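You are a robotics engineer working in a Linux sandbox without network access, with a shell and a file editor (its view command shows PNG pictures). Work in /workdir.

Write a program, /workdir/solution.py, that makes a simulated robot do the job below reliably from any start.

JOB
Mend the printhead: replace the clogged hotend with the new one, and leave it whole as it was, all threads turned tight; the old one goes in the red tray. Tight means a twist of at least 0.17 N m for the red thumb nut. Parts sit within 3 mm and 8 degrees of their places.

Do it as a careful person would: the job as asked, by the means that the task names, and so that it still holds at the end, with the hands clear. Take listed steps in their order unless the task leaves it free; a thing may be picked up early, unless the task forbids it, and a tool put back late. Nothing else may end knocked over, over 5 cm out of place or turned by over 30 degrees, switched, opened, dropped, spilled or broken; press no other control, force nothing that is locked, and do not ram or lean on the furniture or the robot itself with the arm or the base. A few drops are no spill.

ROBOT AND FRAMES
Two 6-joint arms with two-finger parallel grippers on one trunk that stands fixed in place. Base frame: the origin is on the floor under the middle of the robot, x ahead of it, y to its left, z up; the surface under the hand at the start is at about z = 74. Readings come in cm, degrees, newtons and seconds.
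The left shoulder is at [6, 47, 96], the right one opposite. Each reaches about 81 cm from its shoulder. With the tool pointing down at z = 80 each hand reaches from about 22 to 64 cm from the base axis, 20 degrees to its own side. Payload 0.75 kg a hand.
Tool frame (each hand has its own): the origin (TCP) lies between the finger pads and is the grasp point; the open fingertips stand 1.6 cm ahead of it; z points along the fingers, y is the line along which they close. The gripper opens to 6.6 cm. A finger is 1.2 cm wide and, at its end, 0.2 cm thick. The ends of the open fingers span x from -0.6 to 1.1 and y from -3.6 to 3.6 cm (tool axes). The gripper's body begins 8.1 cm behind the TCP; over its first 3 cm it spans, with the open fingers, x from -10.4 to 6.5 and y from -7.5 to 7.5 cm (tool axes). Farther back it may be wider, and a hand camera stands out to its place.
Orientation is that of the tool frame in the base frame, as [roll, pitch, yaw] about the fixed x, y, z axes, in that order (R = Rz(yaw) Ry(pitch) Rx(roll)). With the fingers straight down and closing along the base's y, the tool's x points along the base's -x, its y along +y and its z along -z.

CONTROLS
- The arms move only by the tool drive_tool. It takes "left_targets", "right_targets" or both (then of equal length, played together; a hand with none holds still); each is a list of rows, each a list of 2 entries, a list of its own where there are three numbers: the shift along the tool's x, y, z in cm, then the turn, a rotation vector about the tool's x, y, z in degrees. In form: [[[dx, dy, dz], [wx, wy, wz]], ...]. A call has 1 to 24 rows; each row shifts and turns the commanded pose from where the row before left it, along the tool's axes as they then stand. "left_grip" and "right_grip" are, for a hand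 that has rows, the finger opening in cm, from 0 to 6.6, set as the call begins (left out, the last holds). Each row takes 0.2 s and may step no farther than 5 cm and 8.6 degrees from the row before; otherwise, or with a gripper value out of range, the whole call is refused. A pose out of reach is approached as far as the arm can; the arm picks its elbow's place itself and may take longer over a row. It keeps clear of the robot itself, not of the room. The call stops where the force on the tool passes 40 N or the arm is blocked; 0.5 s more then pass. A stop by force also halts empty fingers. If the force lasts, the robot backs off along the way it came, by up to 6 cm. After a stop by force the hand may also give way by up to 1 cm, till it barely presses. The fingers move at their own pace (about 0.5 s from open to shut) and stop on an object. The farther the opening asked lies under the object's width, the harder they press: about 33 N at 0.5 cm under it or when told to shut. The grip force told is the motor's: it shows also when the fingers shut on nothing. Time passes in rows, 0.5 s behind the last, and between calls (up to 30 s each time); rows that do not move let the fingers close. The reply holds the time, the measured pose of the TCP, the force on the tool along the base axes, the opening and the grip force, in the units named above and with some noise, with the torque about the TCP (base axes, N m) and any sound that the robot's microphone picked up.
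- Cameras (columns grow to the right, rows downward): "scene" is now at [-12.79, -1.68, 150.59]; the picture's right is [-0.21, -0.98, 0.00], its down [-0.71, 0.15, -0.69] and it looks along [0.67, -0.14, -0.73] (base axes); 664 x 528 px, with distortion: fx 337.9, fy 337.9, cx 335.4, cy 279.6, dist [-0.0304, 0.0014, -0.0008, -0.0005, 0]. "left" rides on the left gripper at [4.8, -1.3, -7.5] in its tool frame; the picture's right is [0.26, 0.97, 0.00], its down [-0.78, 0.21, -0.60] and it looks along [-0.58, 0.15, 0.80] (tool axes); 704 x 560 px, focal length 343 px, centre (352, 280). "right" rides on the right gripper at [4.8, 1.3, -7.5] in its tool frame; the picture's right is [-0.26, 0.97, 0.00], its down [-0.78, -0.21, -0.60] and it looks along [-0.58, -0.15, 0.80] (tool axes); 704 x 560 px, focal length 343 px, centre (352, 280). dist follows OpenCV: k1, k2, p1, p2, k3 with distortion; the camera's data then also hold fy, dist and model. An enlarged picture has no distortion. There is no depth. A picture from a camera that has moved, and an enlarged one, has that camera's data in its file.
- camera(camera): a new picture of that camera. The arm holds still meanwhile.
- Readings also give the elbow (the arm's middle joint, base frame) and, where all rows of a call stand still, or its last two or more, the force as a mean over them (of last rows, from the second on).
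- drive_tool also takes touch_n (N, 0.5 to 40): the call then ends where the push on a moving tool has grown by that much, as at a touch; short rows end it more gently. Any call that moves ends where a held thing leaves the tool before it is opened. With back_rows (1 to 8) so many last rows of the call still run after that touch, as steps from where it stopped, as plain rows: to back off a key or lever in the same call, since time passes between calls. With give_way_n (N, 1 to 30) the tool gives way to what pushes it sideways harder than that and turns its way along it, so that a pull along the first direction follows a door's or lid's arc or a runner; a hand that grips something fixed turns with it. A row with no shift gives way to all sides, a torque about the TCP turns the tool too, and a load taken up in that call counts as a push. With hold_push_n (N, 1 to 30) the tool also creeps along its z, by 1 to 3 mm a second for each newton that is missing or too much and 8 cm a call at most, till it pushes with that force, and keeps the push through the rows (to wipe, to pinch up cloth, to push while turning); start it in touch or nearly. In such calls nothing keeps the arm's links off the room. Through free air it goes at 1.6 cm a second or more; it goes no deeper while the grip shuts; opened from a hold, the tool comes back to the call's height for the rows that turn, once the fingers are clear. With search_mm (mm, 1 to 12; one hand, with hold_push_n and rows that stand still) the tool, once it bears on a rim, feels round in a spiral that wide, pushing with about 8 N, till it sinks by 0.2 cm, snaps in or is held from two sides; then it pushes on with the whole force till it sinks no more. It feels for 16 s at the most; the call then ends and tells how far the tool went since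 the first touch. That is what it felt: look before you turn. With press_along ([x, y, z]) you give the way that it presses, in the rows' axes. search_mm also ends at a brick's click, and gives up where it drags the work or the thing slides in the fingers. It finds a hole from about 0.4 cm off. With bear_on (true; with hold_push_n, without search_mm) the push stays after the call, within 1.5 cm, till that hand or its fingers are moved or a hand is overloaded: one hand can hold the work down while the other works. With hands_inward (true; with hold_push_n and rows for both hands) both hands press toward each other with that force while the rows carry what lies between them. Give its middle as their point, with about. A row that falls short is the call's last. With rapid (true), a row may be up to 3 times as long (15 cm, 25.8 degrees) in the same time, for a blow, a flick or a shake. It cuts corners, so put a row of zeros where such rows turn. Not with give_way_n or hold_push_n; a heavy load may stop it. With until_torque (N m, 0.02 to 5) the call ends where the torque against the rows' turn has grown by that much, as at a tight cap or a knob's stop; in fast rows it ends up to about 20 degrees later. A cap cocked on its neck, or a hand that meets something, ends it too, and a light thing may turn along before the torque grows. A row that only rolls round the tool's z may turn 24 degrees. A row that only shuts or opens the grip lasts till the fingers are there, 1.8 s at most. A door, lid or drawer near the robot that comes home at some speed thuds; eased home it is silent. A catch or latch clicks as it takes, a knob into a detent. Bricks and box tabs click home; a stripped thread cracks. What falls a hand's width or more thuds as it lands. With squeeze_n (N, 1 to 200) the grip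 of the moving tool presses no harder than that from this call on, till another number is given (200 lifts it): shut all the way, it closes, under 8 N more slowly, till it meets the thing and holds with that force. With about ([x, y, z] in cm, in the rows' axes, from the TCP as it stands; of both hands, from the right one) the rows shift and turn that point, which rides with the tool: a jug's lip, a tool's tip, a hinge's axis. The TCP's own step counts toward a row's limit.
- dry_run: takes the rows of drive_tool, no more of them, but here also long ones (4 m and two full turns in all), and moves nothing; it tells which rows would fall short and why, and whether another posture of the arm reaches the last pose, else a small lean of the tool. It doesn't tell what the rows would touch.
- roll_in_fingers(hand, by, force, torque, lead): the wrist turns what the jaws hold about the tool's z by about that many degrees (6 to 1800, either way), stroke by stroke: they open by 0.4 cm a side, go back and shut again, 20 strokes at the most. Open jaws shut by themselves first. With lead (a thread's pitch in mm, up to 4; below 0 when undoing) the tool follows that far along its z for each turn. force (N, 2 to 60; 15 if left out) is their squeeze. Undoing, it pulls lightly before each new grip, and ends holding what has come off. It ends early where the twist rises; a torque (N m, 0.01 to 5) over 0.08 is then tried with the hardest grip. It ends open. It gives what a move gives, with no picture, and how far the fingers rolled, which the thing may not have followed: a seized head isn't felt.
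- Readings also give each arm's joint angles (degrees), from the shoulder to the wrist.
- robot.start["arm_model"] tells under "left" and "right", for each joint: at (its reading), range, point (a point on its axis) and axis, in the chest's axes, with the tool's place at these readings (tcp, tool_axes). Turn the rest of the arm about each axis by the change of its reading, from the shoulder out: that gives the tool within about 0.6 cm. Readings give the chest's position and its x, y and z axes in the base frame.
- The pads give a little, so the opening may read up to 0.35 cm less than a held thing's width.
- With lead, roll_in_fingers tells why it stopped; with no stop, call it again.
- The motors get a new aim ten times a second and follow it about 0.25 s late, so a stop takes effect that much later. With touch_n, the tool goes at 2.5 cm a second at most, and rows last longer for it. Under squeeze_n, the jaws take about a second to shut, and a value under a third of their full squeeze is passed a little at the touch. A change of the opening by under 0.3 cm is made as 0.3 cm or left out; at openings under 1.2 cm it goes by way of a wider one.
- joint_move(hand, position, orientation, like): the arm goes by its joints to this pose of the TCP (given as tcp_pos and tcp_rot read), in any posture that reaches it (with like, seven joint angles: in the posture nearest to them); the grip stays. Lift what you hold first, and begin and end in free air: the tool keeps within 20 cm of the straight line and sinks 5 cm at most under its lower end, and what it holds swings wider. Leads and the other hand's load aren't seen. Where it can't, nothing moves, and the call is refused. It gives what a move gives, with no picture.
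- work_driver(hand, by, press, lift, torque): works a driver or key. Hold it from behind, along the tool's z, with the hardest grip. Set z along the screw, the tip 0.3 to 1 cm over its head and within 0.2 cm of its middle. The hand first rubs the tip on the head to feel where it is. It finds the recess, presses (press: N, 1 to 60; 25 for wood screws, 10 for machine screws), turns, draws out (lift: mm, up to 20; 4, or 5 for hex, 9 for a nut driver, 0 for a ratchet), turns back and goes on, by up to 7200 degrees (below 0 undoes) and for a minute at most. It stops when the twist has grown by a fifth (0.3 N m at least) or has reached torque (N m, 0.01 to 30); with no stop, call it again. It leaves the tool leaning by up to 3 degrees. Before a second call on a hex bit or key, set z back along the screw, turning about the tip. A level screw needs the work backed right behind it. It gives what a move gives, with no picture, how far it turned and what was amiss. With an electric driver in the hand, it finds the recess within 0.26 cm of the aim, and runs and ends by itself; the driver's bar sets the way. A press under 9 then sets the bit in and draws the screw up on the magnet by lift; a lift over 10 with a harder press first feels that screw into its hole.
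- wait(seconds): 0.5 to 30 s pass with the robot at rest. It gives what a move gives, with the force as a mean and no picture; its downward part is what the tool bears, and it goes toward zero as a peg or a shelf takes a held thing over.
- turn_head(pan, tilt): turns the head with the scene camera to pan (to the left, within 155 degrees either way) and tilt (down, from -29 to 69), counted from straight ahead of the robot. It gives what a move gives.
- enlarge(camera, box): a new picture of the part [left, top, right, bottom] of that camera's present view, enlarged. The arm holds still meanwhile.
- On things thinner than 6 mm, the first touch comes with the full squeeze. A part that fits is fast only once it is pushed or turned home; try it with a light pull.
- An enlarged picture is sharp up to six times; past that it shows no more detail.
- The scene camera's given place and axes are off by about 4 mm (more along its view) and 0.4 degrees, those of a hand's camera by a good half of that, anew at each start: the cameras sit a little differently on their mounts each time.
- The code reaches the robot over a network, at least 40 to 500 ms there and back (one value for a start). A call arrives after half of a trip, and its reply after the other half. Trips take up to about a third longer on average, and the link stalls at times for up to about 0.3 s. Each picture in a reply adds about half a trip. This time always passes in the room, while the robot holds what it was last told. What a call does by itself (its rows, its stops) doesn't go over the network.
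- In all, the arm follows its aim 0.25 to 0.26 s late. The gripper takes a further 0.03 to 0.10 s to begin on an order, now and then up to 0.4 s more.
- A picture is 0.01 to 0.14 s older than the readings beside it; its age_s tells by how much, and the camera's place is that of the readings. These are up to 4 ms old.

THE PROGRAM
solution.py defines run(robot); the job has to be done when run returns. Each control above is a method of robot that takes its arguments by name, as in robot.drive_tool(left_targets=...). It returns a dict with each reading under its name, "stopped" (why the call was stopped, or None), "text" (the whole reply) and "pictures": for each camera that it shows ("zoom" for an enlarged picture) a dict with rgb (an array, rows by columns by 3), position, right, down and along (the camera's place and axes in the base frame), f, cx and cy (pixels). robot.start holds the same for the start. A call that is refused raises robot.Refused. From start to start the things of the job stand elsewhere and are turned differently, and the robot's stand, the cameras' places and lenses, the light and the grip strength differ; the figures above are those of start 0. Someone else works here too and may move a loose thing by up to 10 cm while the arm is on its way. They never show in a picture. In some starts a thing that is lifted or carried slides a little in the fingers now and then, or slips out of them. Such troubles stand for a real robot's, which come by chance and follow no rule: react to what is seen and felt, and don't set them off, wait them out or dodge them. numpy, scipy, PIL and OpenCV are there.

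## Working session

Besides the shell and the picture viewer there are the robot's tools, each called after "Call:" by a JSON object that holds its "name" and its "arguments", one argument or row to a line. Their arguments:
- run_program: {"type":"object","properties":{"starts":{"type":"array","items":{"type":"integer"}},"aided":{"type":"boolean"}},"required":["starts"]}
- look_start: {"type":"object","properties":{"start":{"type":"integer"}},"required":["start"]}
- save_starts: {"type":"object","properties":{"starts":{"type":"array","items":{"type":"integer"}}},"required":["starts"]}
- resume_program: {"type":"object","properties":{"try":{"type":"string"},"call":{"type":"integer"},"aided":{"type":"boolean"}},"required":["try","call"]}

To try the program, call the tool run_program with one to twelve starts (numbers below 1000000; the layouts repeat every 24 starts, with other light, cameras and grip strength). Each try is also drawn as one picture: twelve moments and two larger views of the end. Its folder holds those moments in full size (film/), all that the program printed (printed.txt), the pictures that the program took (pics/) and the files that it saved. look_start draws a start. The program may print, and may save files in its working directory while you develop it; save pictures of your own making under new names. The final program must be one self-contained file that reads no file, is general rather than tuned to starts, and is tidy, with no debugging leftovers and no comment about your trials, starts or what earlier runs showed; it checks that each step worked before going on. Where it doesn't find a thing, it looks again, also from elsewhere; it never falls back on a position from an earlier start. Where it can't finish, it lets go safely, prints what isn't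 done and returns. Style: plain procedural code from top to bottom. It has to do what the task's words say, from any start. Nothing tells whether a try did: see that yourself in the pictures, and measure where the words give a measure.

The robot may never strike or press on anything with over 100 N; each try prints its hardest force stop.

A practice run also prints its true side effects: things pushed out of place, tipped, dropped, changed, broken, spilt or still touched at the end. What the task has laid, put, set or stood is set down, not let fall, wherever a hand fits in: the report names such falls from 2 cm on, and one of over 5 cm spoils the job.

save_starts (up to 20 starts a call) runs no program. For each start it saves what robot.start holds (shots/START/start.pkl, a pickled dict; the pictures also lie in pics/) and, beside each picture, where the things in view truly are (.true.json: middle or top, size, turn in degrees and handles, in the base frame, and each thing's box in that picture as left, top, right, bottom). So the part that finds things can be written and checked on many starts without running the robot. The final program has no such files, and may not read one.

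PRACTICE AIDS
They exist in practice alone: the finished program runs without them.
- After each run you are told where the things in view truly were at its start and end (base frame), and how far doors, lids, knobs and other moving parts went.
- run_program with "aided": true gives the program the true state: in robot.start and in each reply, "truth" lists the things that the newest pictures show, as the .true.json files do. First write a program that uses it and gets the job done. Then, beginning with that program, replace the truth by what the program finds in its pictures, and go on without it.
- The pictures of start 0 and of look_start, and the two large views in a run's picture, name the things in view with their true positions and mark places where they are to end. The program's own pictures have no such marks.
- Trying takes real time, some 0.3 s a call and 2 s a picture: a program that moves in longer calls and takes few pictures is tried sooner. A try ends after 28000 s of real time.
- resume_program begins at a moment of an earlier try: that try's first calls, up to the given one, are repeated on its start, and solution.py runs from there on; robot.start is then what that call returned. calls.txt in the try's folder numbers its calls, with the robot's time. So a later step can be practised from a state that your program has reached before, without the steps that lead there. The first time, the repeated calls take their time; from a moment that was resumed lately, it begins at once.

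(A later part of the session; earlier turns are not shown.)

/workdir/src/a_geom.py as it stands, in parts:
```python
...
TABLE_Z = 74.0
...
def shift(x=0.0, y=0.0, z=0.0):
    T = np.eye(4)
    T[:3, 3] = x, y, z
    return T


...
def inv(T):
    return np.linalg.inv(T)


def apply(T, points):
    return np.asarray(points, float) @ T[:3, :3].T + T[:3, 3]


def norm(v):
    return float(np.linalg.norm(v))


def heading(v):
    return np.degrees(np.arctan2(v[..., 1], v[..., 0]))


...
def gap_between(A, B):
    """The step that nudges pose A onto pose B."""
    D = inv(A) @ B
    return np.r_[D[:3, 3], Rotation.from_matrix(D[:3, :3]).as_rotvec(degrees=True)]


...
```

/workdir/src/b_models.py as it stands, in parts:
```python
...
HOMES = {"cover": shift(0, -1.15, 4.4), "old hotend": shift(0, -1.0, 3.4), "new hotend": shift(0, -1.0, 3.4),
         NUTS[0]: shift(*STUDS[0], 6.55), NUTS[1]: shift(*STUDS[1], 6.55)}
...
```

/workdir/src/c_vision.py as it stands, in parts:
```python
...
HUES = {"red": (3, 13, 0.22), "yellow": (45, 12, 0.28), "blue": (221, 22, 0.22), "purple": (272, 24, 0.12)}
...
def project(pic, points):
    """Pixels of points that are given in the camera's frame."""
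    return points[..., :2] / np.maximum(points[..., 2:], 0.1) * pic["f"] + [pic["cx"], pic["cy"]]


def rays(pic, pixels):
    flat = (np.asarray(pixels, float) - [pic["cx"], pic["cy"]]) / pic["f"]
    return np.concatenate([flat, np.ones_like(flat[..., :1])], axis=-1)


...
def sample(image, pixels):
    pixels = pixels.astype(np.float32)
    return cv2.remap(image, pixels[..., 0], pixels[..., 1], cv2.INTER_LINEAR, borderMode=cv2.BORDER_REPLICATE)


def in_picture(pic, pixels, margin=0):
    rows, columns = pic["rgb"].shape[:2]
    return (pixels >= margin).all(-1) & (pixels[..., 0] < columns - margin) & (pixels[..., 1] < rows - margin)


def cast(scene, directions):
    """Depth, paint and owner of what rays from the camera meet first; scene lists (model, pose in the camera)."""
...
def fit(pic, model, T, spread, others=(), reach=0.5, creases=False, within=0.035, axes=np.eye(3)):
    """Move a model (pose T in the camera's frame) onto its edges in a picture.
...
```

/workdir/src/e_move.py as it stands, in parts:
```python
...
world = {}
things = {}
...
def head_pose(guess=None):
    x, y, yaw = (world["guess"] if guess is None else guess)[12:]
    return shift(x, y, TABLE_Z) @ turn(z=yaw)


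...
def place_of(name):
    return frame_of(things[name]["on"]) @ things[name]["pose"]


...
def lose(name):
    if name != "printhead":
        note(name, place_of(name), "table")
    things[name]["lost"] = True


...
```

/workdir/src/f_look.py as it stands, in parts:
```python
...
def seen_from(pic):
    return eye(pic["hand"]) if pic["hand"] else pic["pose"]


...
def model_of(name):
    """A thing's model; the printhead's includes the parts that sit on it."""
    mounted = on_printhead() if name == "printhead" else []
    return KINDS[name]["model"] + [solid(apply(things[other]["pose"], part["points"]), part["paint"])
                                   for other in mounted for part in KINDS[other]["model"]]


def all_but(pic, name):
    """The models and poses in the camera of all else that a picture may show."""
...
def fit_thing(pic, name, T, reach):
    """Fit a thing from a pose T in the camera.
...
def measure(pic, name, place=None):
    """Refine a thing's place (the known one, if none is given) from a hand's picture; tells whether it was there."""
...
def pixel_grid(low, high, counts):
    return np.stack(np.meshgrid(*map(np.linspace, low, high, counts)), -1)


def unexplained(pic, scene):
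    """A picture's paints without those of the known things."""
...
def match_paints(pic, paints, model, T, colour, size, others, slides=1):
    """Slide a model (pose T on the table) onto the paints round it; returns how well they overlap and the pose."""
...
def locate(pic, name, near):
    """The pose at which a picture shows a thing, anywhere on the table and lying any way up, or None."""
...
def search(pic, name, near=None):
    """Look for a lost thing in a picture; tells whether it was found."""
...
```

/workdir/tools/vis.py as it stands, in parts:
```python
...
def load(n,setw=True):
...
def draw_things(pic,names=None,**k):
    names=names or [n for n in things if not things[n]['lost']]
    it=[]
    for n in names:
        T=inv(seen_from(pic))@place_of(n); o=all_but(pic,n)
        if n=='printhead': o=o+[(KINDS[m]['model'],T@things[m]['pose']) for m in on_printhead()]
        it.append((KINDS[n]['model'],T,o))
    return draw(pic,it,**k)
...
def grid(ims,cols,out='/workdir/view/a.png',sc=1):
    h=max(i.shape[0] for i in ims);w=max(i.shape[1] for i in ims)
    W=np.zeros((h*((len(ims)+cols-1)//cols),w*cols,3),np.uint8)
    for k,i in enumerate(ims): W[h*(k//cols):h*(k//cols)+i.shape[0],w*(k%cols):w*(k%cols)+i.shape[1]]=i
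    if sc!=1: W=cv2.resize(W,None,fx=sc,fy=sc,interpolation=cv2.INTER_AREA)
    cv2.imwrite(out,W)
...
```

```bash
cd /workdir && cat src/i_nuts.py; cat tools/vis.py; cat /tmp/t.py; cat tools/mock.py
```

```text
# ---------------------------------------------------------------- the nuts

STROKE = 163
NUT_WIDTH = 2.25
NUT_HOLD = shift(z=1.82) @ STRAIGHT_DOWN
PER_STROKE = 2 * STROKE / 360 * THREAD_PITCH
TIGHT, TWIST_PER_DEGREE = 0.27, 0.011


def on_stud(hand, name, height, spin):
    """The tool's pose for a nut that stands at some height over its seat."""
    return with_spin(hand, head_pose() @ HOMES[name] @ shift(z=height) @ NUT_HOLD, spin)


def sits_on_stud(name):
    miss = miss_of(name)
    return norm(miss[:2]) < 0.3 and abs(miss[2]) < THREAD_LENGTH + 0.3 and norm(miss[3:]) < 8


def come_over_nut(name, way):
    """Bring a hand over a nut on its stud, wound up for a stroke that does it up (way 1) or undoes it (-1)."""
    hand = nearest_hand(place_of(name)[:3, 3])
    first = way * STROKE * SIDE[hand]
    use(hand)
    travel(hand, on_stud(hand, name, 4.5, world[hand]["read"][5]))
    spin_to(hand, first, grip=NUT_WIDTH + 1)
    see(hand, "printhead", name)
    if beyond_reach(head_pose()) > 1:
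        raise Mishap("the printhead is out of reach")
    settle(hand, on_stud(hand, name, miss_of(name)[2] + 2, first), within=0.2)
    world[hand]["width"] = NUT_WIDTH
    return hand


def wind_up(hand, name, spin):
    """Let go of a nut, roll the wrist back above it and bring the fingers round it anew; returns its height over its seat."""
    if abs(world[hand]["read"][5] - spin) > 5 or world[hand]["gap"] < NUT_WIDTH + 0.4:
        move(hand, shift(z=1.7) @ tool(hand), speed=1.0, wait=True, grip=NUT_WIDTH + 1)
        spin_to(hand, spin)
    see(hand, "printhead", name)
    if not sits_on_stud(name):
        raise Mishap(f"the {name} is not on its stud")
    settle(hand, on_stud(hand, name, miss_of(name)[2] + 1.6, spin), within=0.25, tries=4)
    settle(hand, on_stud(hand, name, miss_of(name)[2], spin), within=0.1, tries=4, speed=0.7)
    return miss_of(name)[2]


def clear_of_stud(hand, name):
    """Whether a picture shows a held nut above its thread; if it were still on, the printhead would hang from it."""
    pic = look(hand, body_of("printhead"), 0.9)
    T, share, _ = fit_thing(pic, "printhead", inv(eye(hand)) @ head_pose(), 1.0)
    height = (inv(world[hand]["mount"] @ T @ HOMES[name]) @ things[name]["pose"])[2, 3]
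    log("clear of stud", height, share)  # dbg
    return share > 0.5 and height > THREAD_LENGTH + 0.25


def comes_off(hand, name):
    """Pull lightly at a gripped nut; if it stays, it is left to its thread."""
    start = tool(hand)
    note(name, place_of(name), hand)
    for pull in (0.9, 1.5):
        move(hand, shift(z=pull) @ start, speed=0.4, free=False)
        risen = tool(hand)[2, 3] - start[2, 3]
        log("pull", risen)  # dbg
        if risen > 0.6 and clear_of_stud(hand, name):
            return True
        if risen < 0.12:
            break
    move(hand, shift(z=-0.1) @ start, speed=0.5, free=False)
    ease_off(hand)
    note(name, place_of(name), "printhead")
    return False


def unscrew(name):
    """Take a nut off its stud and stand it on the table."""
    bring_in_reach()
    make_sure_of(name)
    if not sits_on_stud(name):
        return lay_aside(name)
    hand = come_over_nut(name, -1)
    last, height = STROKE * SIDE[hand], 0.0
    for _ in range(12):
        height = max(height, wind_up(hand, name, -last) - 0.1) + PER_STROKE
        spin_to(hand, last, grip=0, squeeze_n=HARDEST)
        check_grip(hand, name)
        if height > THREAD_LENGTH - 0.03 and comes_off(hand, name):
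            break
    else:
        raise Mishap(f"the {name} does not come off")
    rise(hand, 1.5, speed=0.7)
    checkpoint("off " + name)  # dbg
    set_down(hand, name, *table_places(name))


def start_nut(name):
    """Set a nut on its stud and turn it till the thread has caught; returns the hand."""
    hand = fetch(name, home_places, most_lean=3)
    first = STROKE * SIDE[hand]

    def offset():
        return apply(things[name]["pose"], [0, 0, -1.15]) - apply(inv(NUT_HOLD), [0, 0, -1.15])

    def target():
        if norm(offset()[:2]) > 0.25 or abs(offset()[2]) > 0.5 or tilt(things[name]["pose"]) < 174:
            raise Mishap(f"the {name} has shifted in the fingers")
        return on_stud(hand, name, THREAD_LENGTH, first) @ shift(*-offset())

    travel(hand, on_stud(hand, name, 3.2, world[hand]["read"][5]))
    for _ in range(4):
        spin_to(hand, first)
        see(hand, "printhead", name)
        line_up(hand, name, target, 0.7)
        log("in hand", offset(), 180 - tilt(things[name]["pose"]))  # dbg
        checkpoint("over " + name)  # dbg
        move(hand, shift(z=-0.45) @ target(), speed=0.3, free=False)
        log("bears at", miss_of(name))  # dbg
        spin_to(hand, -first, until_torque=0.12)
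        if not comes_off(hand, name):
            return hand
    raise Mishap(f"the {name} does not catch its thread")


def turn_till_tight(hand, last, idle):
    """Turn a nut on in short steps up to the stroke's end, watching the twist; tells whether it came tight.

    idle gathers the twists felt so far, most of which show only the wrist's own friction.
    """
    twists, loaded = [TIGHT - 0.05], 0
    while abs(last - world[hand]["read"][5]) > 4:
        step = min(np.clip((TIGHT + 0.04 - twists[-1]) / TWIST_PER_DEGREE, 5, 23), abs(last - world[hand]["read"][5]))
        spin_to(hand, world[hand]["read"][5] + np.sign(last) * step)
        idle.append(world[hand]["twist"])
        twists.append(idle[-1] - np.clip(np.median(idle), 0, 0.1))
        loaded = loaded + 1 if twists[-1] > 0.13 else 0
        if twists[-1] > TIGHT or loaded > 3:
            log("twists", np.array(twists[-4:]))  # dbg
            return twists[-1] > TIGHT or np.mean(twists[-3:]) > 0.21
    return False


def screw_on(name):
    """Put a nut on its stud and turn it tight."""
    bring_in_reach()
    make_sure_of(name)
    if sits_on_stud(name):
        hand, height = come_over_nut(name, 1), miss_of(name)[2]
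    else:
        hand, height = start_nut(name), THREAD_LENGTH - PER_STROKE
    first, idle = STROKE * SIDE[hand], [0.0]
    for _ in range(12):
        height += 0.3 * (wind_up(hand, name, first) - height)
        log("height", height)  # dbg
        if height > PER_STROKE + 0.09:
            spin_to(hand, -first, grip=0, squeeze_n=HARDEST, until_torque=0.12)
            idle.append(world[hand]["twist"])
        else:
            grip(hand, 0, squeeze_n=HARDEST)
        check_grip(hand, name)
        if turn_till_tight(hand, -first, idle):
            break
        height -= PER_STROKE
    else:
        raise Mishap(f"the {name} does not come tight")
    release(hand)
    see(hand, "printhead", name)
    if min(height, miss_of(name)[2]) > 0.25:
        unscrew(name)
        raise Mishap(f"the {name} jammed before it was home")
import sys,pickle,numpy as np,cv2,glob
for f in sorted(glob.glob('/workdir/src/[a-z]_*.py')): exec(compile(open(f).read(),f,'exec'))
def log(*a): print(*[("%.2f" % v if isinstance(v, (float, np.floating)) else v) for v in a])
def load(n,setw=True):
    d=pickle.load(open(n if n.endswith('.pkl') else glob.glob('/workdir/runs/'+n+'.pkl')[0],'rb'))
    p=dict(d['pic'])
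    if 'png' in p: p['rgb']=cv2.imdecode(p.pop('png'),1)
    if 'hand' not in p: p['hand']=d['hand'] if d['hand'] in SIDE else None
    if setw:
        w=d['world']
        for h in SIDE: w[h].setdefault('lens',dict(rgb=(560,704,3),f=342.9,cx=352,cy=280))
        set_world(w,d.get('things',{}))
    return d,prepare(p)
def draw(pic,items,out=None,sc=1,gamma=0.8,creases=False):
    im=((pic['rgb'][:,:,::-1]/255.)**gamma*255).astype(np.uint8).copy()
    if sc!=1: im=cv2.resize(im,None,fx=sc,fy=sc,interpolation=cv2.INTER_CUBIC)
    for model,T,others in items:
        P,n,i,o=outline(pic,model,T,others,4,creases or model is HOTEND['model'])
        if not len(P): continue
        u=project(pic,apply(T,P)); off,cl=find_edges(pic,u,n,i,o,4)
        for a,b,c in zip(u,off,cl):
            cv2.circle(im,tuple(np.round((a+0.5)*sc*16-8).astype(int)),14,(0,255,0) if abs(b)<1.5 and c>0.12 else (255,255,0) if c>0.12 else (255,0,255),-1,cv2.LINE_AA,4)
    if out: cv2.imwrite(out,im)
    return im
def draw_things(pic,names=None,**k):
    names=names or [n for n in things if not things[n]['lost']]
    it=[]
    for n in names:
        T=inv(seen_from(pic))@place_of(n); o=all_but(pic,n)
        if n=='printhead': o=o+[(KINDS[m]['model'],T@things[m]['pose']) for m in on_printhead()]
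        it.append((KINDS[n]['model'],T,o))
    return draw(pic,it,**k)
def wire(pic,model,T,im=None,col=(0,255,0)):
    if im is None: im=((pic['rgb'][:,:,::-1]/255.)**0.7*255).astype(np.uint8).copy()
    eye=np.r_[inv(T)[:3,3],1]
    for p in model:
        e=p['edges']; fr=np.c_[e[:,6:10]@eye>0,e[:,10:14]@eye>0]; e=e[fr.any(1) if len(e)<=18 else fr[:,0]!=fr[:,1]]
        for x in e:
            X=apply(T,x[:6].reshape(2,3))
            if (X[:,2]>0.5).all():
                u=project(pic,X); cv2.line(im,tuple((u[0]*16).astype(int)),tuple((u[1]*16).astype(int)),col,1,cv2.LINE_AA,4)
    return im
def grid(ims,cols,out='/workdir/view/a.png',sc=1):
    h=max(i.shape[0] for i in ims);w=max(i.shape[1] for i in ims)
    W=np.zeros((h*((len(ims)+cols-1)//cols),w*cols,3),np.uint8)
    for k,i in enumerate(ims): W[h*(k//cols):h*(k//cols)+i.shape[0],w*(k%cols):w*(k%cols)+i.shape[1]]=i
    if sc!=1: W=cv2.resize(W,None,fx=sc,fy=sc,interpolation=cv2.INTER_AREA)
    cv2.imwrite(out,W)
def truth_of(s):
    import json
    t=json.load(open('/workdir/shots/%d/pics/000_scene.true.json'%(s%24)))
    return t['things'] if isinstance(t,dict) else t
def fresh():
    things.clear()
    for name in KINDS: things[name]={"on":"printhead","pose":HOMES.get(name,np.eye(4)),"lost":False}
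    for name in ("tray","new hotend"): things[name]["on"]="table"
    for name in ("printhead","tray","new hotend"): things[name].update(pose=np.eye(4),lost=True)
def load_ck(run,name):
    n,c,w,t=pickle.load(open(glob.glob('/workdir/runs/%s*/ck_%s.pkl'%(run,name))[0],'rb')); set_world(w,t)
exec(open('/workdir/tools/vis.py').read())
ims=[]
for n in ('024_start33/p003','024_start33/p004','025_start42/p003','025_start39/p003','025_start44/p003','024_start30/p009'):
    d,pic=load(n); print(n,head_pose()[:2,3],world['guess'][14])
    name='printhead'; kind, model, others = KINDS[name], model_of(name), all_but(pic, name)
    paints = unexplained(pic, others); print('spots',patches_of(pic, paints[..., 3], 6.0)[:,:2].tolist())
    locate(pic,'printhead',None)
    im=draw_things(pic,['printhead']); m=paints[...,3]; 
    ims+= [im, cv2.cvtColor((m*255).astype(np.uint8),cv2.COLOR_GRAY2BGR)]
grid(ims,4,sc=0.45)
# kinematic dry run of the planner on the layouts (no vision, no physics)
exec(open('/workdir/tools/vis.py').read())
import time,os
V=os.environ.get('V')
_log=log
def log(*a):
    if a[0] in ('drag','short','refused') or (V and a[0]=='hold') or V=='2': _log('   ',*a)
    if a[0]=='hold': HOLDS.append('%s:%s%.0f/%.0f'%(a[1][:3],a[2][0],a[6],a[7]))
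def debug_reply(*a): pass
def debug_move(*a): pass
def checkpoint(*a): pass
def debug_begin(r): return r,0
HOLDS=[]
class R:
    class Refused(Exception): pass
    def __init__(s):
        s.T={h:shift(30,15*SIDE[h],104)@STRAIGHT_DOWN for h in SIDE}; s.gap={h:6.6 for h in SIDE}; s.t=0; s.n=0
        s.start=dict(s.reply(),pictures={h:{} for h in SIDE})
    def reply(s):
        r={'stopped':None,'text':''}
        for h in SIDE:
            r[h+'_tcp_pos']=s.T[h][:3,3]; r[h+'_tcp_rot']=Rotation.from_matrix(s.T[h][:3,:3]).as_euler('xyz',degrees=True)
            r[h+'_joint angles']=np.insert(joints_for(h,s.T[h]),2,0); r[h+'_finger_gap']=s.gap[h]; r[h+'_torque']=[0,0,0]
        return r
    def drive_tool(s,**k):
        s.n+=1
        for h in SIDE:
            if h+'_targets' in k:
                rows=k[h+'_targets']; s.t+=0.7+0.2*len(rows)
                for a,w in rows:
                    if norm(a)>5 or (norm(w)>8.6 and (norm(w)>24 or norm(w[:2])>1e-3 or norm(a)>1e-3)): log('refused',a,w); raise s.Refused('row')
                    s.T[h]=nudge(s.T[h],np.r_[a,w]); q=joints_for(h,s.T[h])
                    if norm(gap_between(forward(h,q),s.T[h])[:3])>0.05 or q[1]>70 or abs(q[3])>175 or not -105<q[4]<126 or abs(q[5])>175: log('short',h,q,s.T[h][:3,3])
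                if h+'_grip' in k: s.gap[h]=k[h+'_grip'] or world[h]['width']
        return s.reply()
def check_grip(*a): pass
def see(hand,*names):
    for n in names:
        things[n]['rough']=False
        if n in HOMES and norm(miss_of(n)[:2])<0.3 and -1<miss_of(n)[2]<0: note(n,shift(z=-miss_of(n)[2])@place_of(n),things[n]['on'])
        if n in HOMES and things[n]['on']=='table' and body_of(n)[:,2].min()<74.1: note(n,shift(z=0.45)@place_of(n),'table')
def look(*a): return None
def measure(*a): return True
def calibrate_mount(h): return True
def comes_off(hand,name):
    note(name,place_of(name),hand if DIR[0] else 'printhead'); return DIR[0]
def turn_till_tight(*a): return True
DIR=[True]
_start=start_nut
def start_nut(name):
    DIR[0]=False; h=_start(name); note(name,head_pose()@HOMES[name],'printhead'); return h
def survey():
    for h in SIDE: park(h)
    tr={t['name']:t for t in truth_of(S) if 'centre' in t}
    world['guess'][12:]=*tr['printhead']['centre'][:2],tr['printhead']['yaw']; things['printhead']['lost']=False
    note('tray',shift(*tr['red tray']['centre'][:2],74)@turn(z=tr['red tray']['yaw']),'table')
    note('new hotend',shift(*tr['new hotend']['centre'])@turn(z=tr['new hotend']['yaw']),'table')
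    f=glob.glob('/workdir/runs/013_start%d/p002.pkl'%S)
    if f: map_table(load(f[0],False)[1])
    else:
        c=np.zeros(GRID.shape[:2],np.uint8); b=tr['spares board']
        cv2.fillConvexPoly(c,cv2.convexHull(cells_of(apply(shift(*b['centre'])@turn(z=b['yaw']),corners_of((-b['size'][0]/2,b['size'][0]/2),(-b['size'][1]/2,b['size'][1]/2),[0])))[:,::-1].copy()),1)
        c[GRID[...,0]<head_pose()[0,3]-18]=1; c[GRID[...,0]<24]=1
        world['clutter']=c>0; world['to_speck']=np.full(c.shape,9.); world['edge']=max(24,head_pose()[0,3]-18)
STEPS[0]=(STEPS[0][0],survey); STEPS.pop()
PLAY=PLAY*0
def learn_from_miss(*a): pass
for S in [int(a) for a in sys.argv[1:]] or range(24):
    t0=time.time(); DIR[0]=True; r=R(); print('layout',S,end=' '); run(r); print('   sim %.0f s, %d calls, cpu %.1f'%(r.t,r.n,time.time()-t0), 'left over',world['dragged'][:2,3],*HOLDS); HOLDS.clear()
```

```bash
cd /workdir && cat tools/ed.py; ls runs | tail -40 | tr '\n' ' '; python3 /tmp/t.py 2>&1 | cut -c1-200
```

```text
def sub(f,a,b,cnt=1):
    f='/workdir/src/'+f; s=open(f).read(); assert a in s,(f,a); open(f,'w').write(s.replace(a,b,cnt))
def between(f,a,b,new):
    f='/workdir/src/'+f; s=open(f).read(); i=s.index(a); j=s.index(b,i); open(f,'w').write(s[:i]+new+s[j:])
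015_start1 016_start1 017_start1 018_start1 019_start0 019_start3 019_start8 020_start0 020_start8 021_start10 021_start21 021_start22 021_start3 022_start3 023_start21 023_start26 023_start28 023_start29 024_start30 024_start31 024_start33 024_start35 024_start36 025_start37 025_start38 025_start39 025_start40 025_start41 025_start42 025_start43 025_start44 026_start44 027_start24 027_start25 027_start27 027_start37 027_start38 027_start44 027_start47 027_start52 024_start33/p003 [46.4   8.31] -123.07584972654864
spots [[45.5, 6.0]]
  guess printhead [46.95  8.84 73.86] -116.99 2.46 0.48 0.25
  guess printhead [47.43  8.48 73.62] -135.61 4.30 0.48 0.18
  guess printhead [47.48  8.54 73.98] 82.36 1.58 0.37 0.18
024_start33/p004 [46.15  8.89] -121.70567627725609
spots [[46.5, 5.25]]
  guess printhead [47.11  8.4  74.11] -121.95 0.77 0.42 0.25
  guess printhead [46.73  7.82 74.37] -106.30 0.35 0.41 0.17
  guess printhead [47.38  8.46 73.82] 83.07 1.65 0.35 0.16
025_start42/p003 [45.2   6.31] -78.66334803094858
spots [[44.5, 2.5]]
025_start39/p003 [32.82  3.16] -82.17446507584619
spots [[32.0, 1.0]]
  guess printhead [33.42  2.98 74.37] -64.50 1.41 0.40 0.08
  guess printhead [33.54  2.7  74.02] -80.60 1.70 0.37 0.15
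025_start44/p003 [38.06  8.4 ] -110.04366588182424
spots [[37.0, 5.25]]
  guess printhead [38.66  7.14 74.75] -118.46 1.48 0.36 0.09
  guess printhead [39.59  7.05 74.08] 40.82 1.91 0.35 0.09
  guess printhead [39.72  6.98 74.02] 53.43 3.31 0.43 0.18
024_start30/p009 [44.93  4.6 ] -109.42540767719349
spots [[45.5, 8.0]]
```

```bash
cd /workdir && cat > /tmp/t2.py <<'E'
exec(open('/workdir/tools/vis.py').read())
def debug_measure(pic, name, expected, T, share): print('  measure',share, gap_between(expected,T))
ims=[]
for n in ('024_start33/p003','024_start33/p004','025_start42/p003','025_start39/p003','025_start44/p003','024_start30/p009'):
    d,pic=load(n); print(n,head_pose()[:2,3],world['guess'][14])
    measure(pic,'printhead')
    im=draw_things(pic,['printhead']); m=pic['paint'][...,3]
    ims+= [im, cv2.cvtColor((m*255).astype(np.uint8),cv2.COLOR_GRAY2BGR)]
grid(ims,4,sc=0.55)
E
python3 /tmp/t2.py
```

```text
024_start33/p003 [46.4   8.31] -123.07584972654864
  measure 0.9751552795031055 [-0.61 -0.23  0.08  2.57  0.28  3.18]
024_start33/p004 [46.15  8.89] -121.70567627725609
  measure 0.9518072289156626 [-0.17  0.11  0.02 -0.01  0.31  0.09]
025_start42/p003 [45.2   6.31] -78.66334803094858
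  measure 0.5737704918032787 [ 0.55  0.45 -0.27  0.38 -1.67  0.56]
025_start39/p003 [32.82  3.16] -82.17446507584619
  measure 0.9947089947089947 [-0.3   0.72 -0.12  3.22 -0.88  1.25]
025_start44/p003 [38.06  8.4 ] -110.04366588182424
  measure 0.9615384615384616 [ 0.37  0.53 -0.1   2.93 -1.64  1.34]
024_start30/p009 [44.93  4.6 ] -109.42540767719349
  measure 0.8557213930348259 [-0.13 -0.11 -0.   -0.33  0.68  0.05]
```

View /workdir/view/a.png

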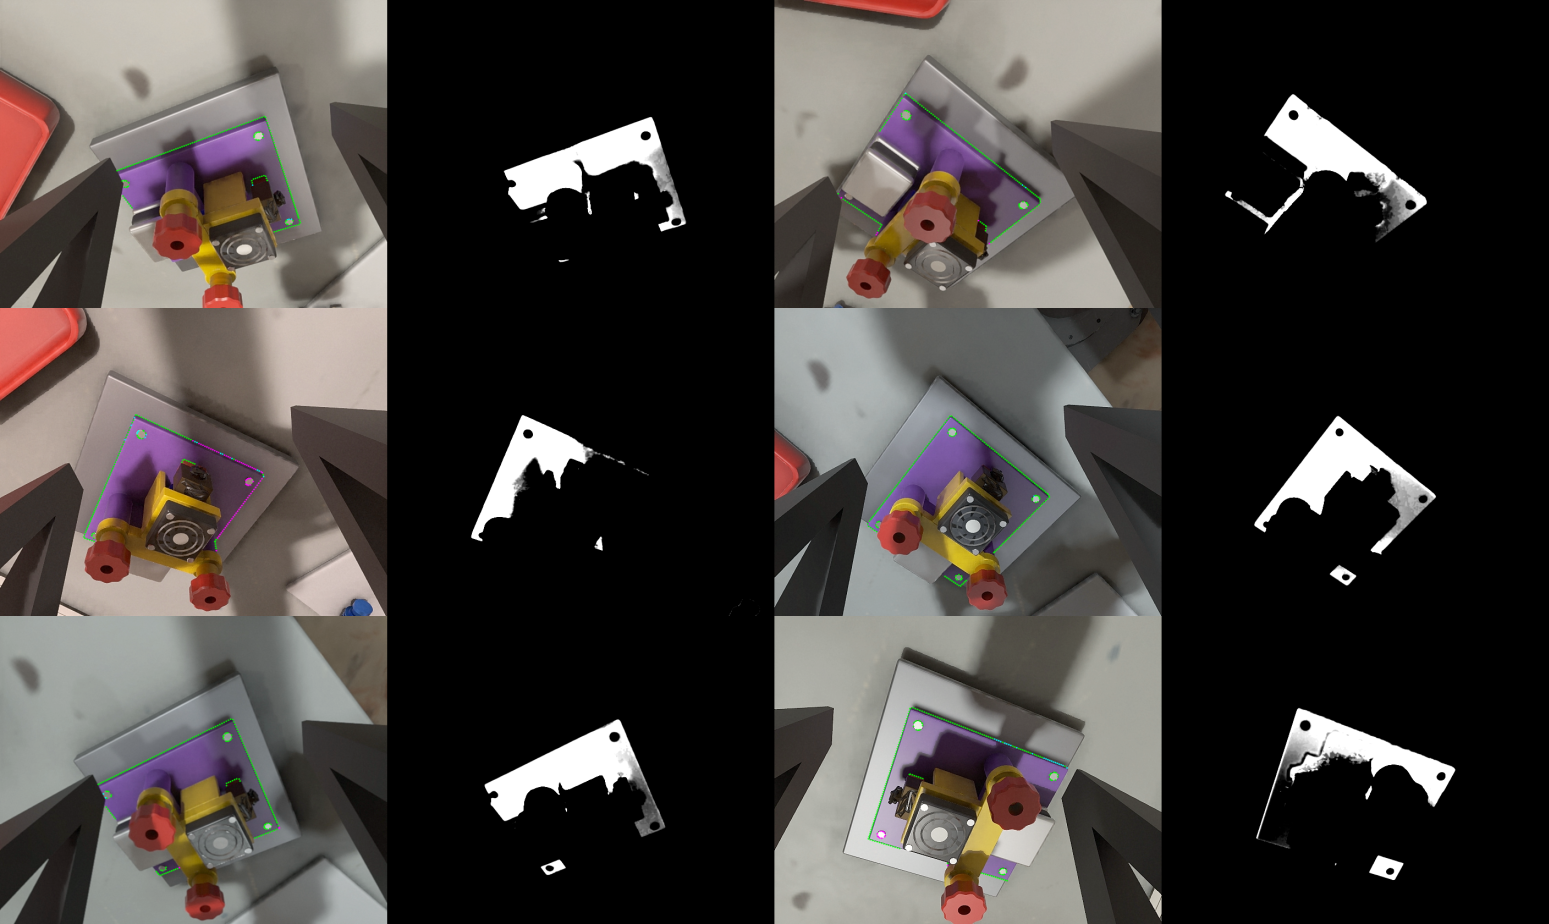

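```bash
cd /workdir && cat tools/reg.py; nproc; cat > /tmp/t3.py <<'E'
exec(open('/workdir/tools/vis.py').read())
def debug_measure(pic, name, expected, T, share): pass
for n in ('024_start33/p003','024_start33/p004','025_start42/p003','025_start39/p003','025_start44/p003','024_start30/p009'):
    d,pic=load(n)
    T,s,_=fit_thing(pic,'printhead',inv(seen_from(pic))@head_pose(),1.5)
    P=seen_from(pic)@T
    model,others=model_of('printhead'),all_but(pic,'printhead')
    paints=unexplained(pic,others)
    print(n,P[:3,3],heading(P[:3,0]),s,'full',fit(pic,model,T,[1,1,1,5,5,12],others,0.8)[1],'overlap',match_paints(pic,paints,model,P,3,6.0,others,0)[0])
    rgb=pic['rgb'].reshape(-1,3).astype(float); sat=1-rgb.min(1)/(rgb.max(1)+1); k=(sat<0.25)&(rgb.max(1)>60)&(rgb.max(1)<250)
    print('   cast',np.median(rgb[k]/rgb[k].mean(1,keepdims=True),0),k.mean())
E
python3 /tmp/t3.py
```

```text
# re-measure the pictures of runs with the present code; prints where the result differs from the log
exec(open('/workdir/tools/vis.py').read())
import re
log=lambda *a:None
last=[None]
def debug_measure(pic,name,expected,T,share): last[0]=(share,gap_between(expected,T))
only=None; n=0
for g in sys.argv[1:]:
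  if g.startswith('='): only=g[1:]; continue
  for run in sorted(glob.glob('/workdir/runs/'+g)):
    todo={};p=None
    for l in open(run+'/log.txt'):
        m=re.search(r'\[(p\d+)\]',l)
        if m: p=m.group(1); todo[p]=[]
        if 'guess' in l: p=None
        m=re.search(r'measure (.*) (table|printhead|left|right) ([\d.]+) innov \[(.*?)\]',l)
        if m and p and (not only or only in m.group(1)): todo[p].append((m.group(1),float(m.group(3)),np.array(m.group(4).split(),float)))
    for p,items in list(todo.items())[:130]:
        if not items: continue
        d,pic=load(run+'/'+p+'.pkl')
        if only and len(items)==1 and things[items[0][0]]['on']=='printhead' or only and pic['f']<800 and not things['printhead']['lost'] and norm((head_pose()-tool(pic['hand']))[:2,3])<8: measure(pic,'printhead')
        for name,share,innov in items:
            measure(pic,name); s,g=last[0]; n+=1
            if norm((g-innov)[:3])>0.15 or norm((g-innov)[3:5 if name in NUTS else 6])>4 or s<0.6:
                tr=[(t['tilt'],t['yaw']) for t in d['truth'] or [] if 'centre' in t and 'tilt' in t and norm(np.array(t['centre'])-place_of(name)[:3,3])<1.5 and t['name'][-3:]==name[-3:]]
                print(run[-11:],p,name,things[name]['on'],'was %.2f'%share,innov.round(1),'now %.2f'%s,g.round(1),'tilt %.0f yaw %.0f'%(tilt(place_of(name)),heading(place_of(name)[:3,0])),tr,flush=True)
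print(n,'measures')
2
024_start33/p003 [46.54  8.95 74.08] -119.88945379476112 0.9751552795031055 full 0.847870182555781 overlap 0.7992908
   cast [1.05 1.01 0.94] 0.6408456777597402
024_start33/p004 [46.33  8.97 74.02] -121.6139835694908 0.9518072289156626 full 0.8543307086614174 overlap 0.7391367
   cast [1.05 1.01 0.94] 0.6632406655844156
025_start42/p003 [45.74  5.86 73.75] -78.02210608214924 0.5714285714285714 full 0.7321428571428571 overlap 0.63437384
   cast [1.1  0.98 0.92] 0.4713676948051948
025_start39/p003 [33.49  3.56 73.88] -80.94705925097094 0.9947089947089947 full 0.9456928838951311 overlap 0.8514945
   cast [0.98 1.01 1.01] 0.5133852475649351
025_start44/p003 [38.43  7.86 73.9 ] -108.74272759868698 0.9615384615384616 full 0.8790170132325141 overlap 0.837914
   cast [0.98 1.02 0.99] 0.6048904220779221
024_start30/p009 [44.88  4.76 74.  ] -109.37995338360356 0.8557213930348259 full 0.8274647887323944 overlap 0.739001
   cast [1.02 1.02 0.96] 0.6529778814935064
```

```bash
cd /workdir && cat > tools/loc.py <<'E'
# how often locate finds what measure found; usage: loc.py VARIANT every [name]
exec(open('/workdir/tools/vis.py').read())
import re,time,collections
log=lambda *a:None
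last=[None]
def debug_measure(pic,name,expected,T,share): last[0]=(share,seen_from(pic)@T)
if sys.argv[1]!='-': exec(open(sys.argv[1]).read())
every=int(sys.argv[2]); only=sys.argv[3] if len(sys.argv)>3 else None
cases=collections.defaultdict(list)
for run in sorted(glob.glob('/workdir/runs/02[3-9]_*')+glob.glob('/workdir/runs/03*_*')):
    p=None
    for l in open(run+'/log.txt'):
        m=re.search(r'\[(p\d+)\]',l)
        if m: p=m.group(1)
        if 'guess' in l: p=None
        m=re.search(r'measure (.*) (table|printhead) ([\d.]+) innov',l)
        if m and p and float(m.group(3))>0.55:
            n=m.group(1); key=('nut' if 'nut' in n else n)+' '+m.group(2)
            if n=='printhead' and int(p[1:])<11: key='printhead far'
            cases[key].append((run+'/'+p+'.pkl',n))
for key,items in sorted(cases.items()):
    if only and only not in key: continue
    items=items[::max(1,len(items)//every)]; ok=0; bad=[]; t=0
    for f,name in items:
        d,pic=load(f); world.setdefault('blocked',[])
        if things[name]['on']=='printhead' and name!='printhead': measure(pic,'printhead')
        if name=='printhead':
            T=seen_from(pic)@fit_thing(pic,name,inv(seen_from(pic))@head_pose(),1.0)[0]
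        else:
            measure(pic,name); T=place_of(name)
        lose(name); t0=time.process_time()
        P=locate(pic,name,T[:2,3] if name not in HOMES else None); t+=time.process_time()-t0
        if P is not None and norm((P-T)[:3,3])<0.7: ok+=1
        else: bad.append(f[14:-4]+('' if P is None else '(%.1f)'%norm((P-T)[:3,3])))
    print('%-22s %d/%d  %.1fs each'%(key,ok,len(items),t/len(items)),*bad[:8],flush=True)
E
cat > /tmp/v1.py <<'E'
_mp=match_paints
def match_paints(pic, paints, model, T, colour, size, others, slides=3): return _mp(pic, paints, model, T, colour, size, others, slides)
E
cat > /tmp/v2.py <<'E'
def match_paints(pic, paints, model, T, colour, size, others, slides=2):
    camera = seen_from(pic)
    for n in range(slides + 1):
        middle = apply(inv(camera), T[:3, 3])
        centre, half = project(pic, middle), 2 * size * pic["f"] / middle[2]
        pixels = pixel_grid(centre - half, centre + half, (50, 50))
        inside = in_picture(pic, pixels)[..., None]
        seen = (sample(paints, pixels) * inside).astype(np.float32)
        _, paint, owner = (v.reshape(36, 36, 1) for v in cast([(model, inv(camera) @ T)] + others, rays(pic, pixels[7:-7, 7:-7].reshape(-1, 2))))
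        drawn = ((paint == np.arange(len(HUES))) & (owner == 0) & inside[7:-7, 7:-7]).astype(np.float32)
        if min(drawn[..., colour].sum(), seen[..., colour].sum()) < 5:
            return 0.0, T
        if n < slides:
            best = cv2.minMaxLoc(cv2.matchTemplate(cv2.GaussianBlur(seen,(0,0),1.0), drawn, cv2.TM_CCORR))[3]
            if best == (7, 7): break
            there, here = rays(pic, [centre + (np.array(best) - 7) * 2 * half / 49, centre]) @ camera[:3, :3].T
            T = shift(*(there / there[2] - here / here[2]) * (TABLE_Z + 1.8 - camera[2, 3])) @ T
    seen = seen[7:-7, 7:-7]
    return np.minimum(drawn, seen).sum() / np.maximum(drawn, seen).sum(), T
E
(python3 tools/loc.py - 25 > /tmp/l0.txt 2>&1 &  python3 tools/loc.py /tmp/v2.py 25 > /tmp/l2.txt 2>&1; wait); cat /tmp/l0.txt; echo; cat /tmp/l2.txt
```

```text
cover printhead        19/35  0.8s each 023_start21/p067 023_start26/p036 024_start30/p035(3.0) 024_start30/p067(1.2) 024_start33/p069 024_start35/p033 024_start36/p071(1.3) 025_start38/p036(1.2)
cover table            7/25  1.2s each 023_start21/p039 023_start26/p039 023_start28/p039 023_start29/p039 024_start31/p059 025_start38/p039 025_start39/p036(1.2) 025_start40/p039(1.1)
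new hotend printhead   3/22  0.9s each 023_start21/p060 023_start26/p054(1.0) 023_start28/p055(1.2) 024_start30/p060 024_start31/p058(0.8) 024_start33/p061(2.6) 024_start35/p053(1.4) 024_start36/p063(0.9)
new hotend table       47/47  1.5s each
nut printhead          0/26  0.2s each 023_start21/p013 023_start21/p095 023_start26/p082 023_start28/p080 023_start29/p102 024_start30/p091 024_start31/p083 024_start33/p076
nut table              25/25  0.4s each
old hotend printhead   2/49  0.9s each 023_start21/p041 023_start21/p042 023_start26/p041(1.3) 023_start26/p042(2.5) 023_start28/p041(1.2) 023_start28/p042(1.2) 023_start29/p041 023_start29/p042
old hotend table       26/28  1.8s each 027_start24/p046(0.8) 027_start37/p043(1.1)
printhead far          15/27  0.4s each 023_start21/p003 023_start21/p010 023_start26/p009 023_start29/p007(1.5) 024_start33/p003 024_start33/p010 024_start35/p009 025_start41/p003(1.1)
printhead printhead    4/26  0.2s each 023_start21/p011 023_start21/p093 023_start26/p072 024_start30/p057 024_start31/p028 024_start33/p027 024_start35/p014 024_start36/p012
tray table             13/23  0.3s each 023_start21/p049(2.2) 024_start31/p048 024_start35/p041(1.9) 024_start36/p051 025_start38/p044(1.4) 025_start40/p044(3.4) 027_start24/p044(2.4) 027_start27/p046(2.1)

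cover printhead        16/35  3.2s each 023_start21/p067(4.8) 023_start28/p062(4.7) 023_start29/p036(4.6) 024_start30/p067(3.9) 024_start33/p069(3.0) 024_start35/p033(4.9) 025_start37/p041(4.8) 025_start38/p036(5.0)
cover table            16/25  3.3s each 023_start21/p039(2.5) 023_start28/p039 023_start29/p039 025_start38/p039 025_start43/p040 027_start24/p075 027_start25/p055 027_start27/p058
new hotend printhead   2/22  1.4s each 023_start21/p060 023_start26/p054(1.1) 023_start29/p063(1.4) 024_start30/p060 024_start31/p058(1.0) 024_start33/p061(1.2) 024_start35/p053(2.0) 024_start36/p063(1.0)
new hotend table       47/47  1.9s each
nut printhead          0/26  0.3s each 023_start21/p013 023_start21/p095 023_start26/p082 023_start28/p080 023_start29/p102 024_start30/p091 024_start31/p083 024_start33/p076
nut table              25/25  0.5s each
old hotend printhead   4/49  1.2s each 023_start21/p041 023_start21/p042(3.1) 023_start26/p041(1.3) 023_start28/p041(1.3) 023_start28/p042(1.2) 023_start29/p041 023_start29/p042 024_start30/p041(2.5)
old hotend table       25/28  2.2s each 025_start39/p043(1.1) 027_start24/p046(1.0) 027_start37/p043(0.7)
printhead far          25/27  0.5s each 023_start29/p007(1.5) 025_start41/p003(1.1)
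printhead printhead    24/26  0.6s each 023_start21/p093 027_start25/p088
tray table             17/23  0.3s each 023_start21/p049(2.1) 025_start38/p044(1.6) 025_start40/p044(3.4) 027_start24/p044(2.1) 027_start27/p046(2.0) 027_start38/p045(1.2)
```

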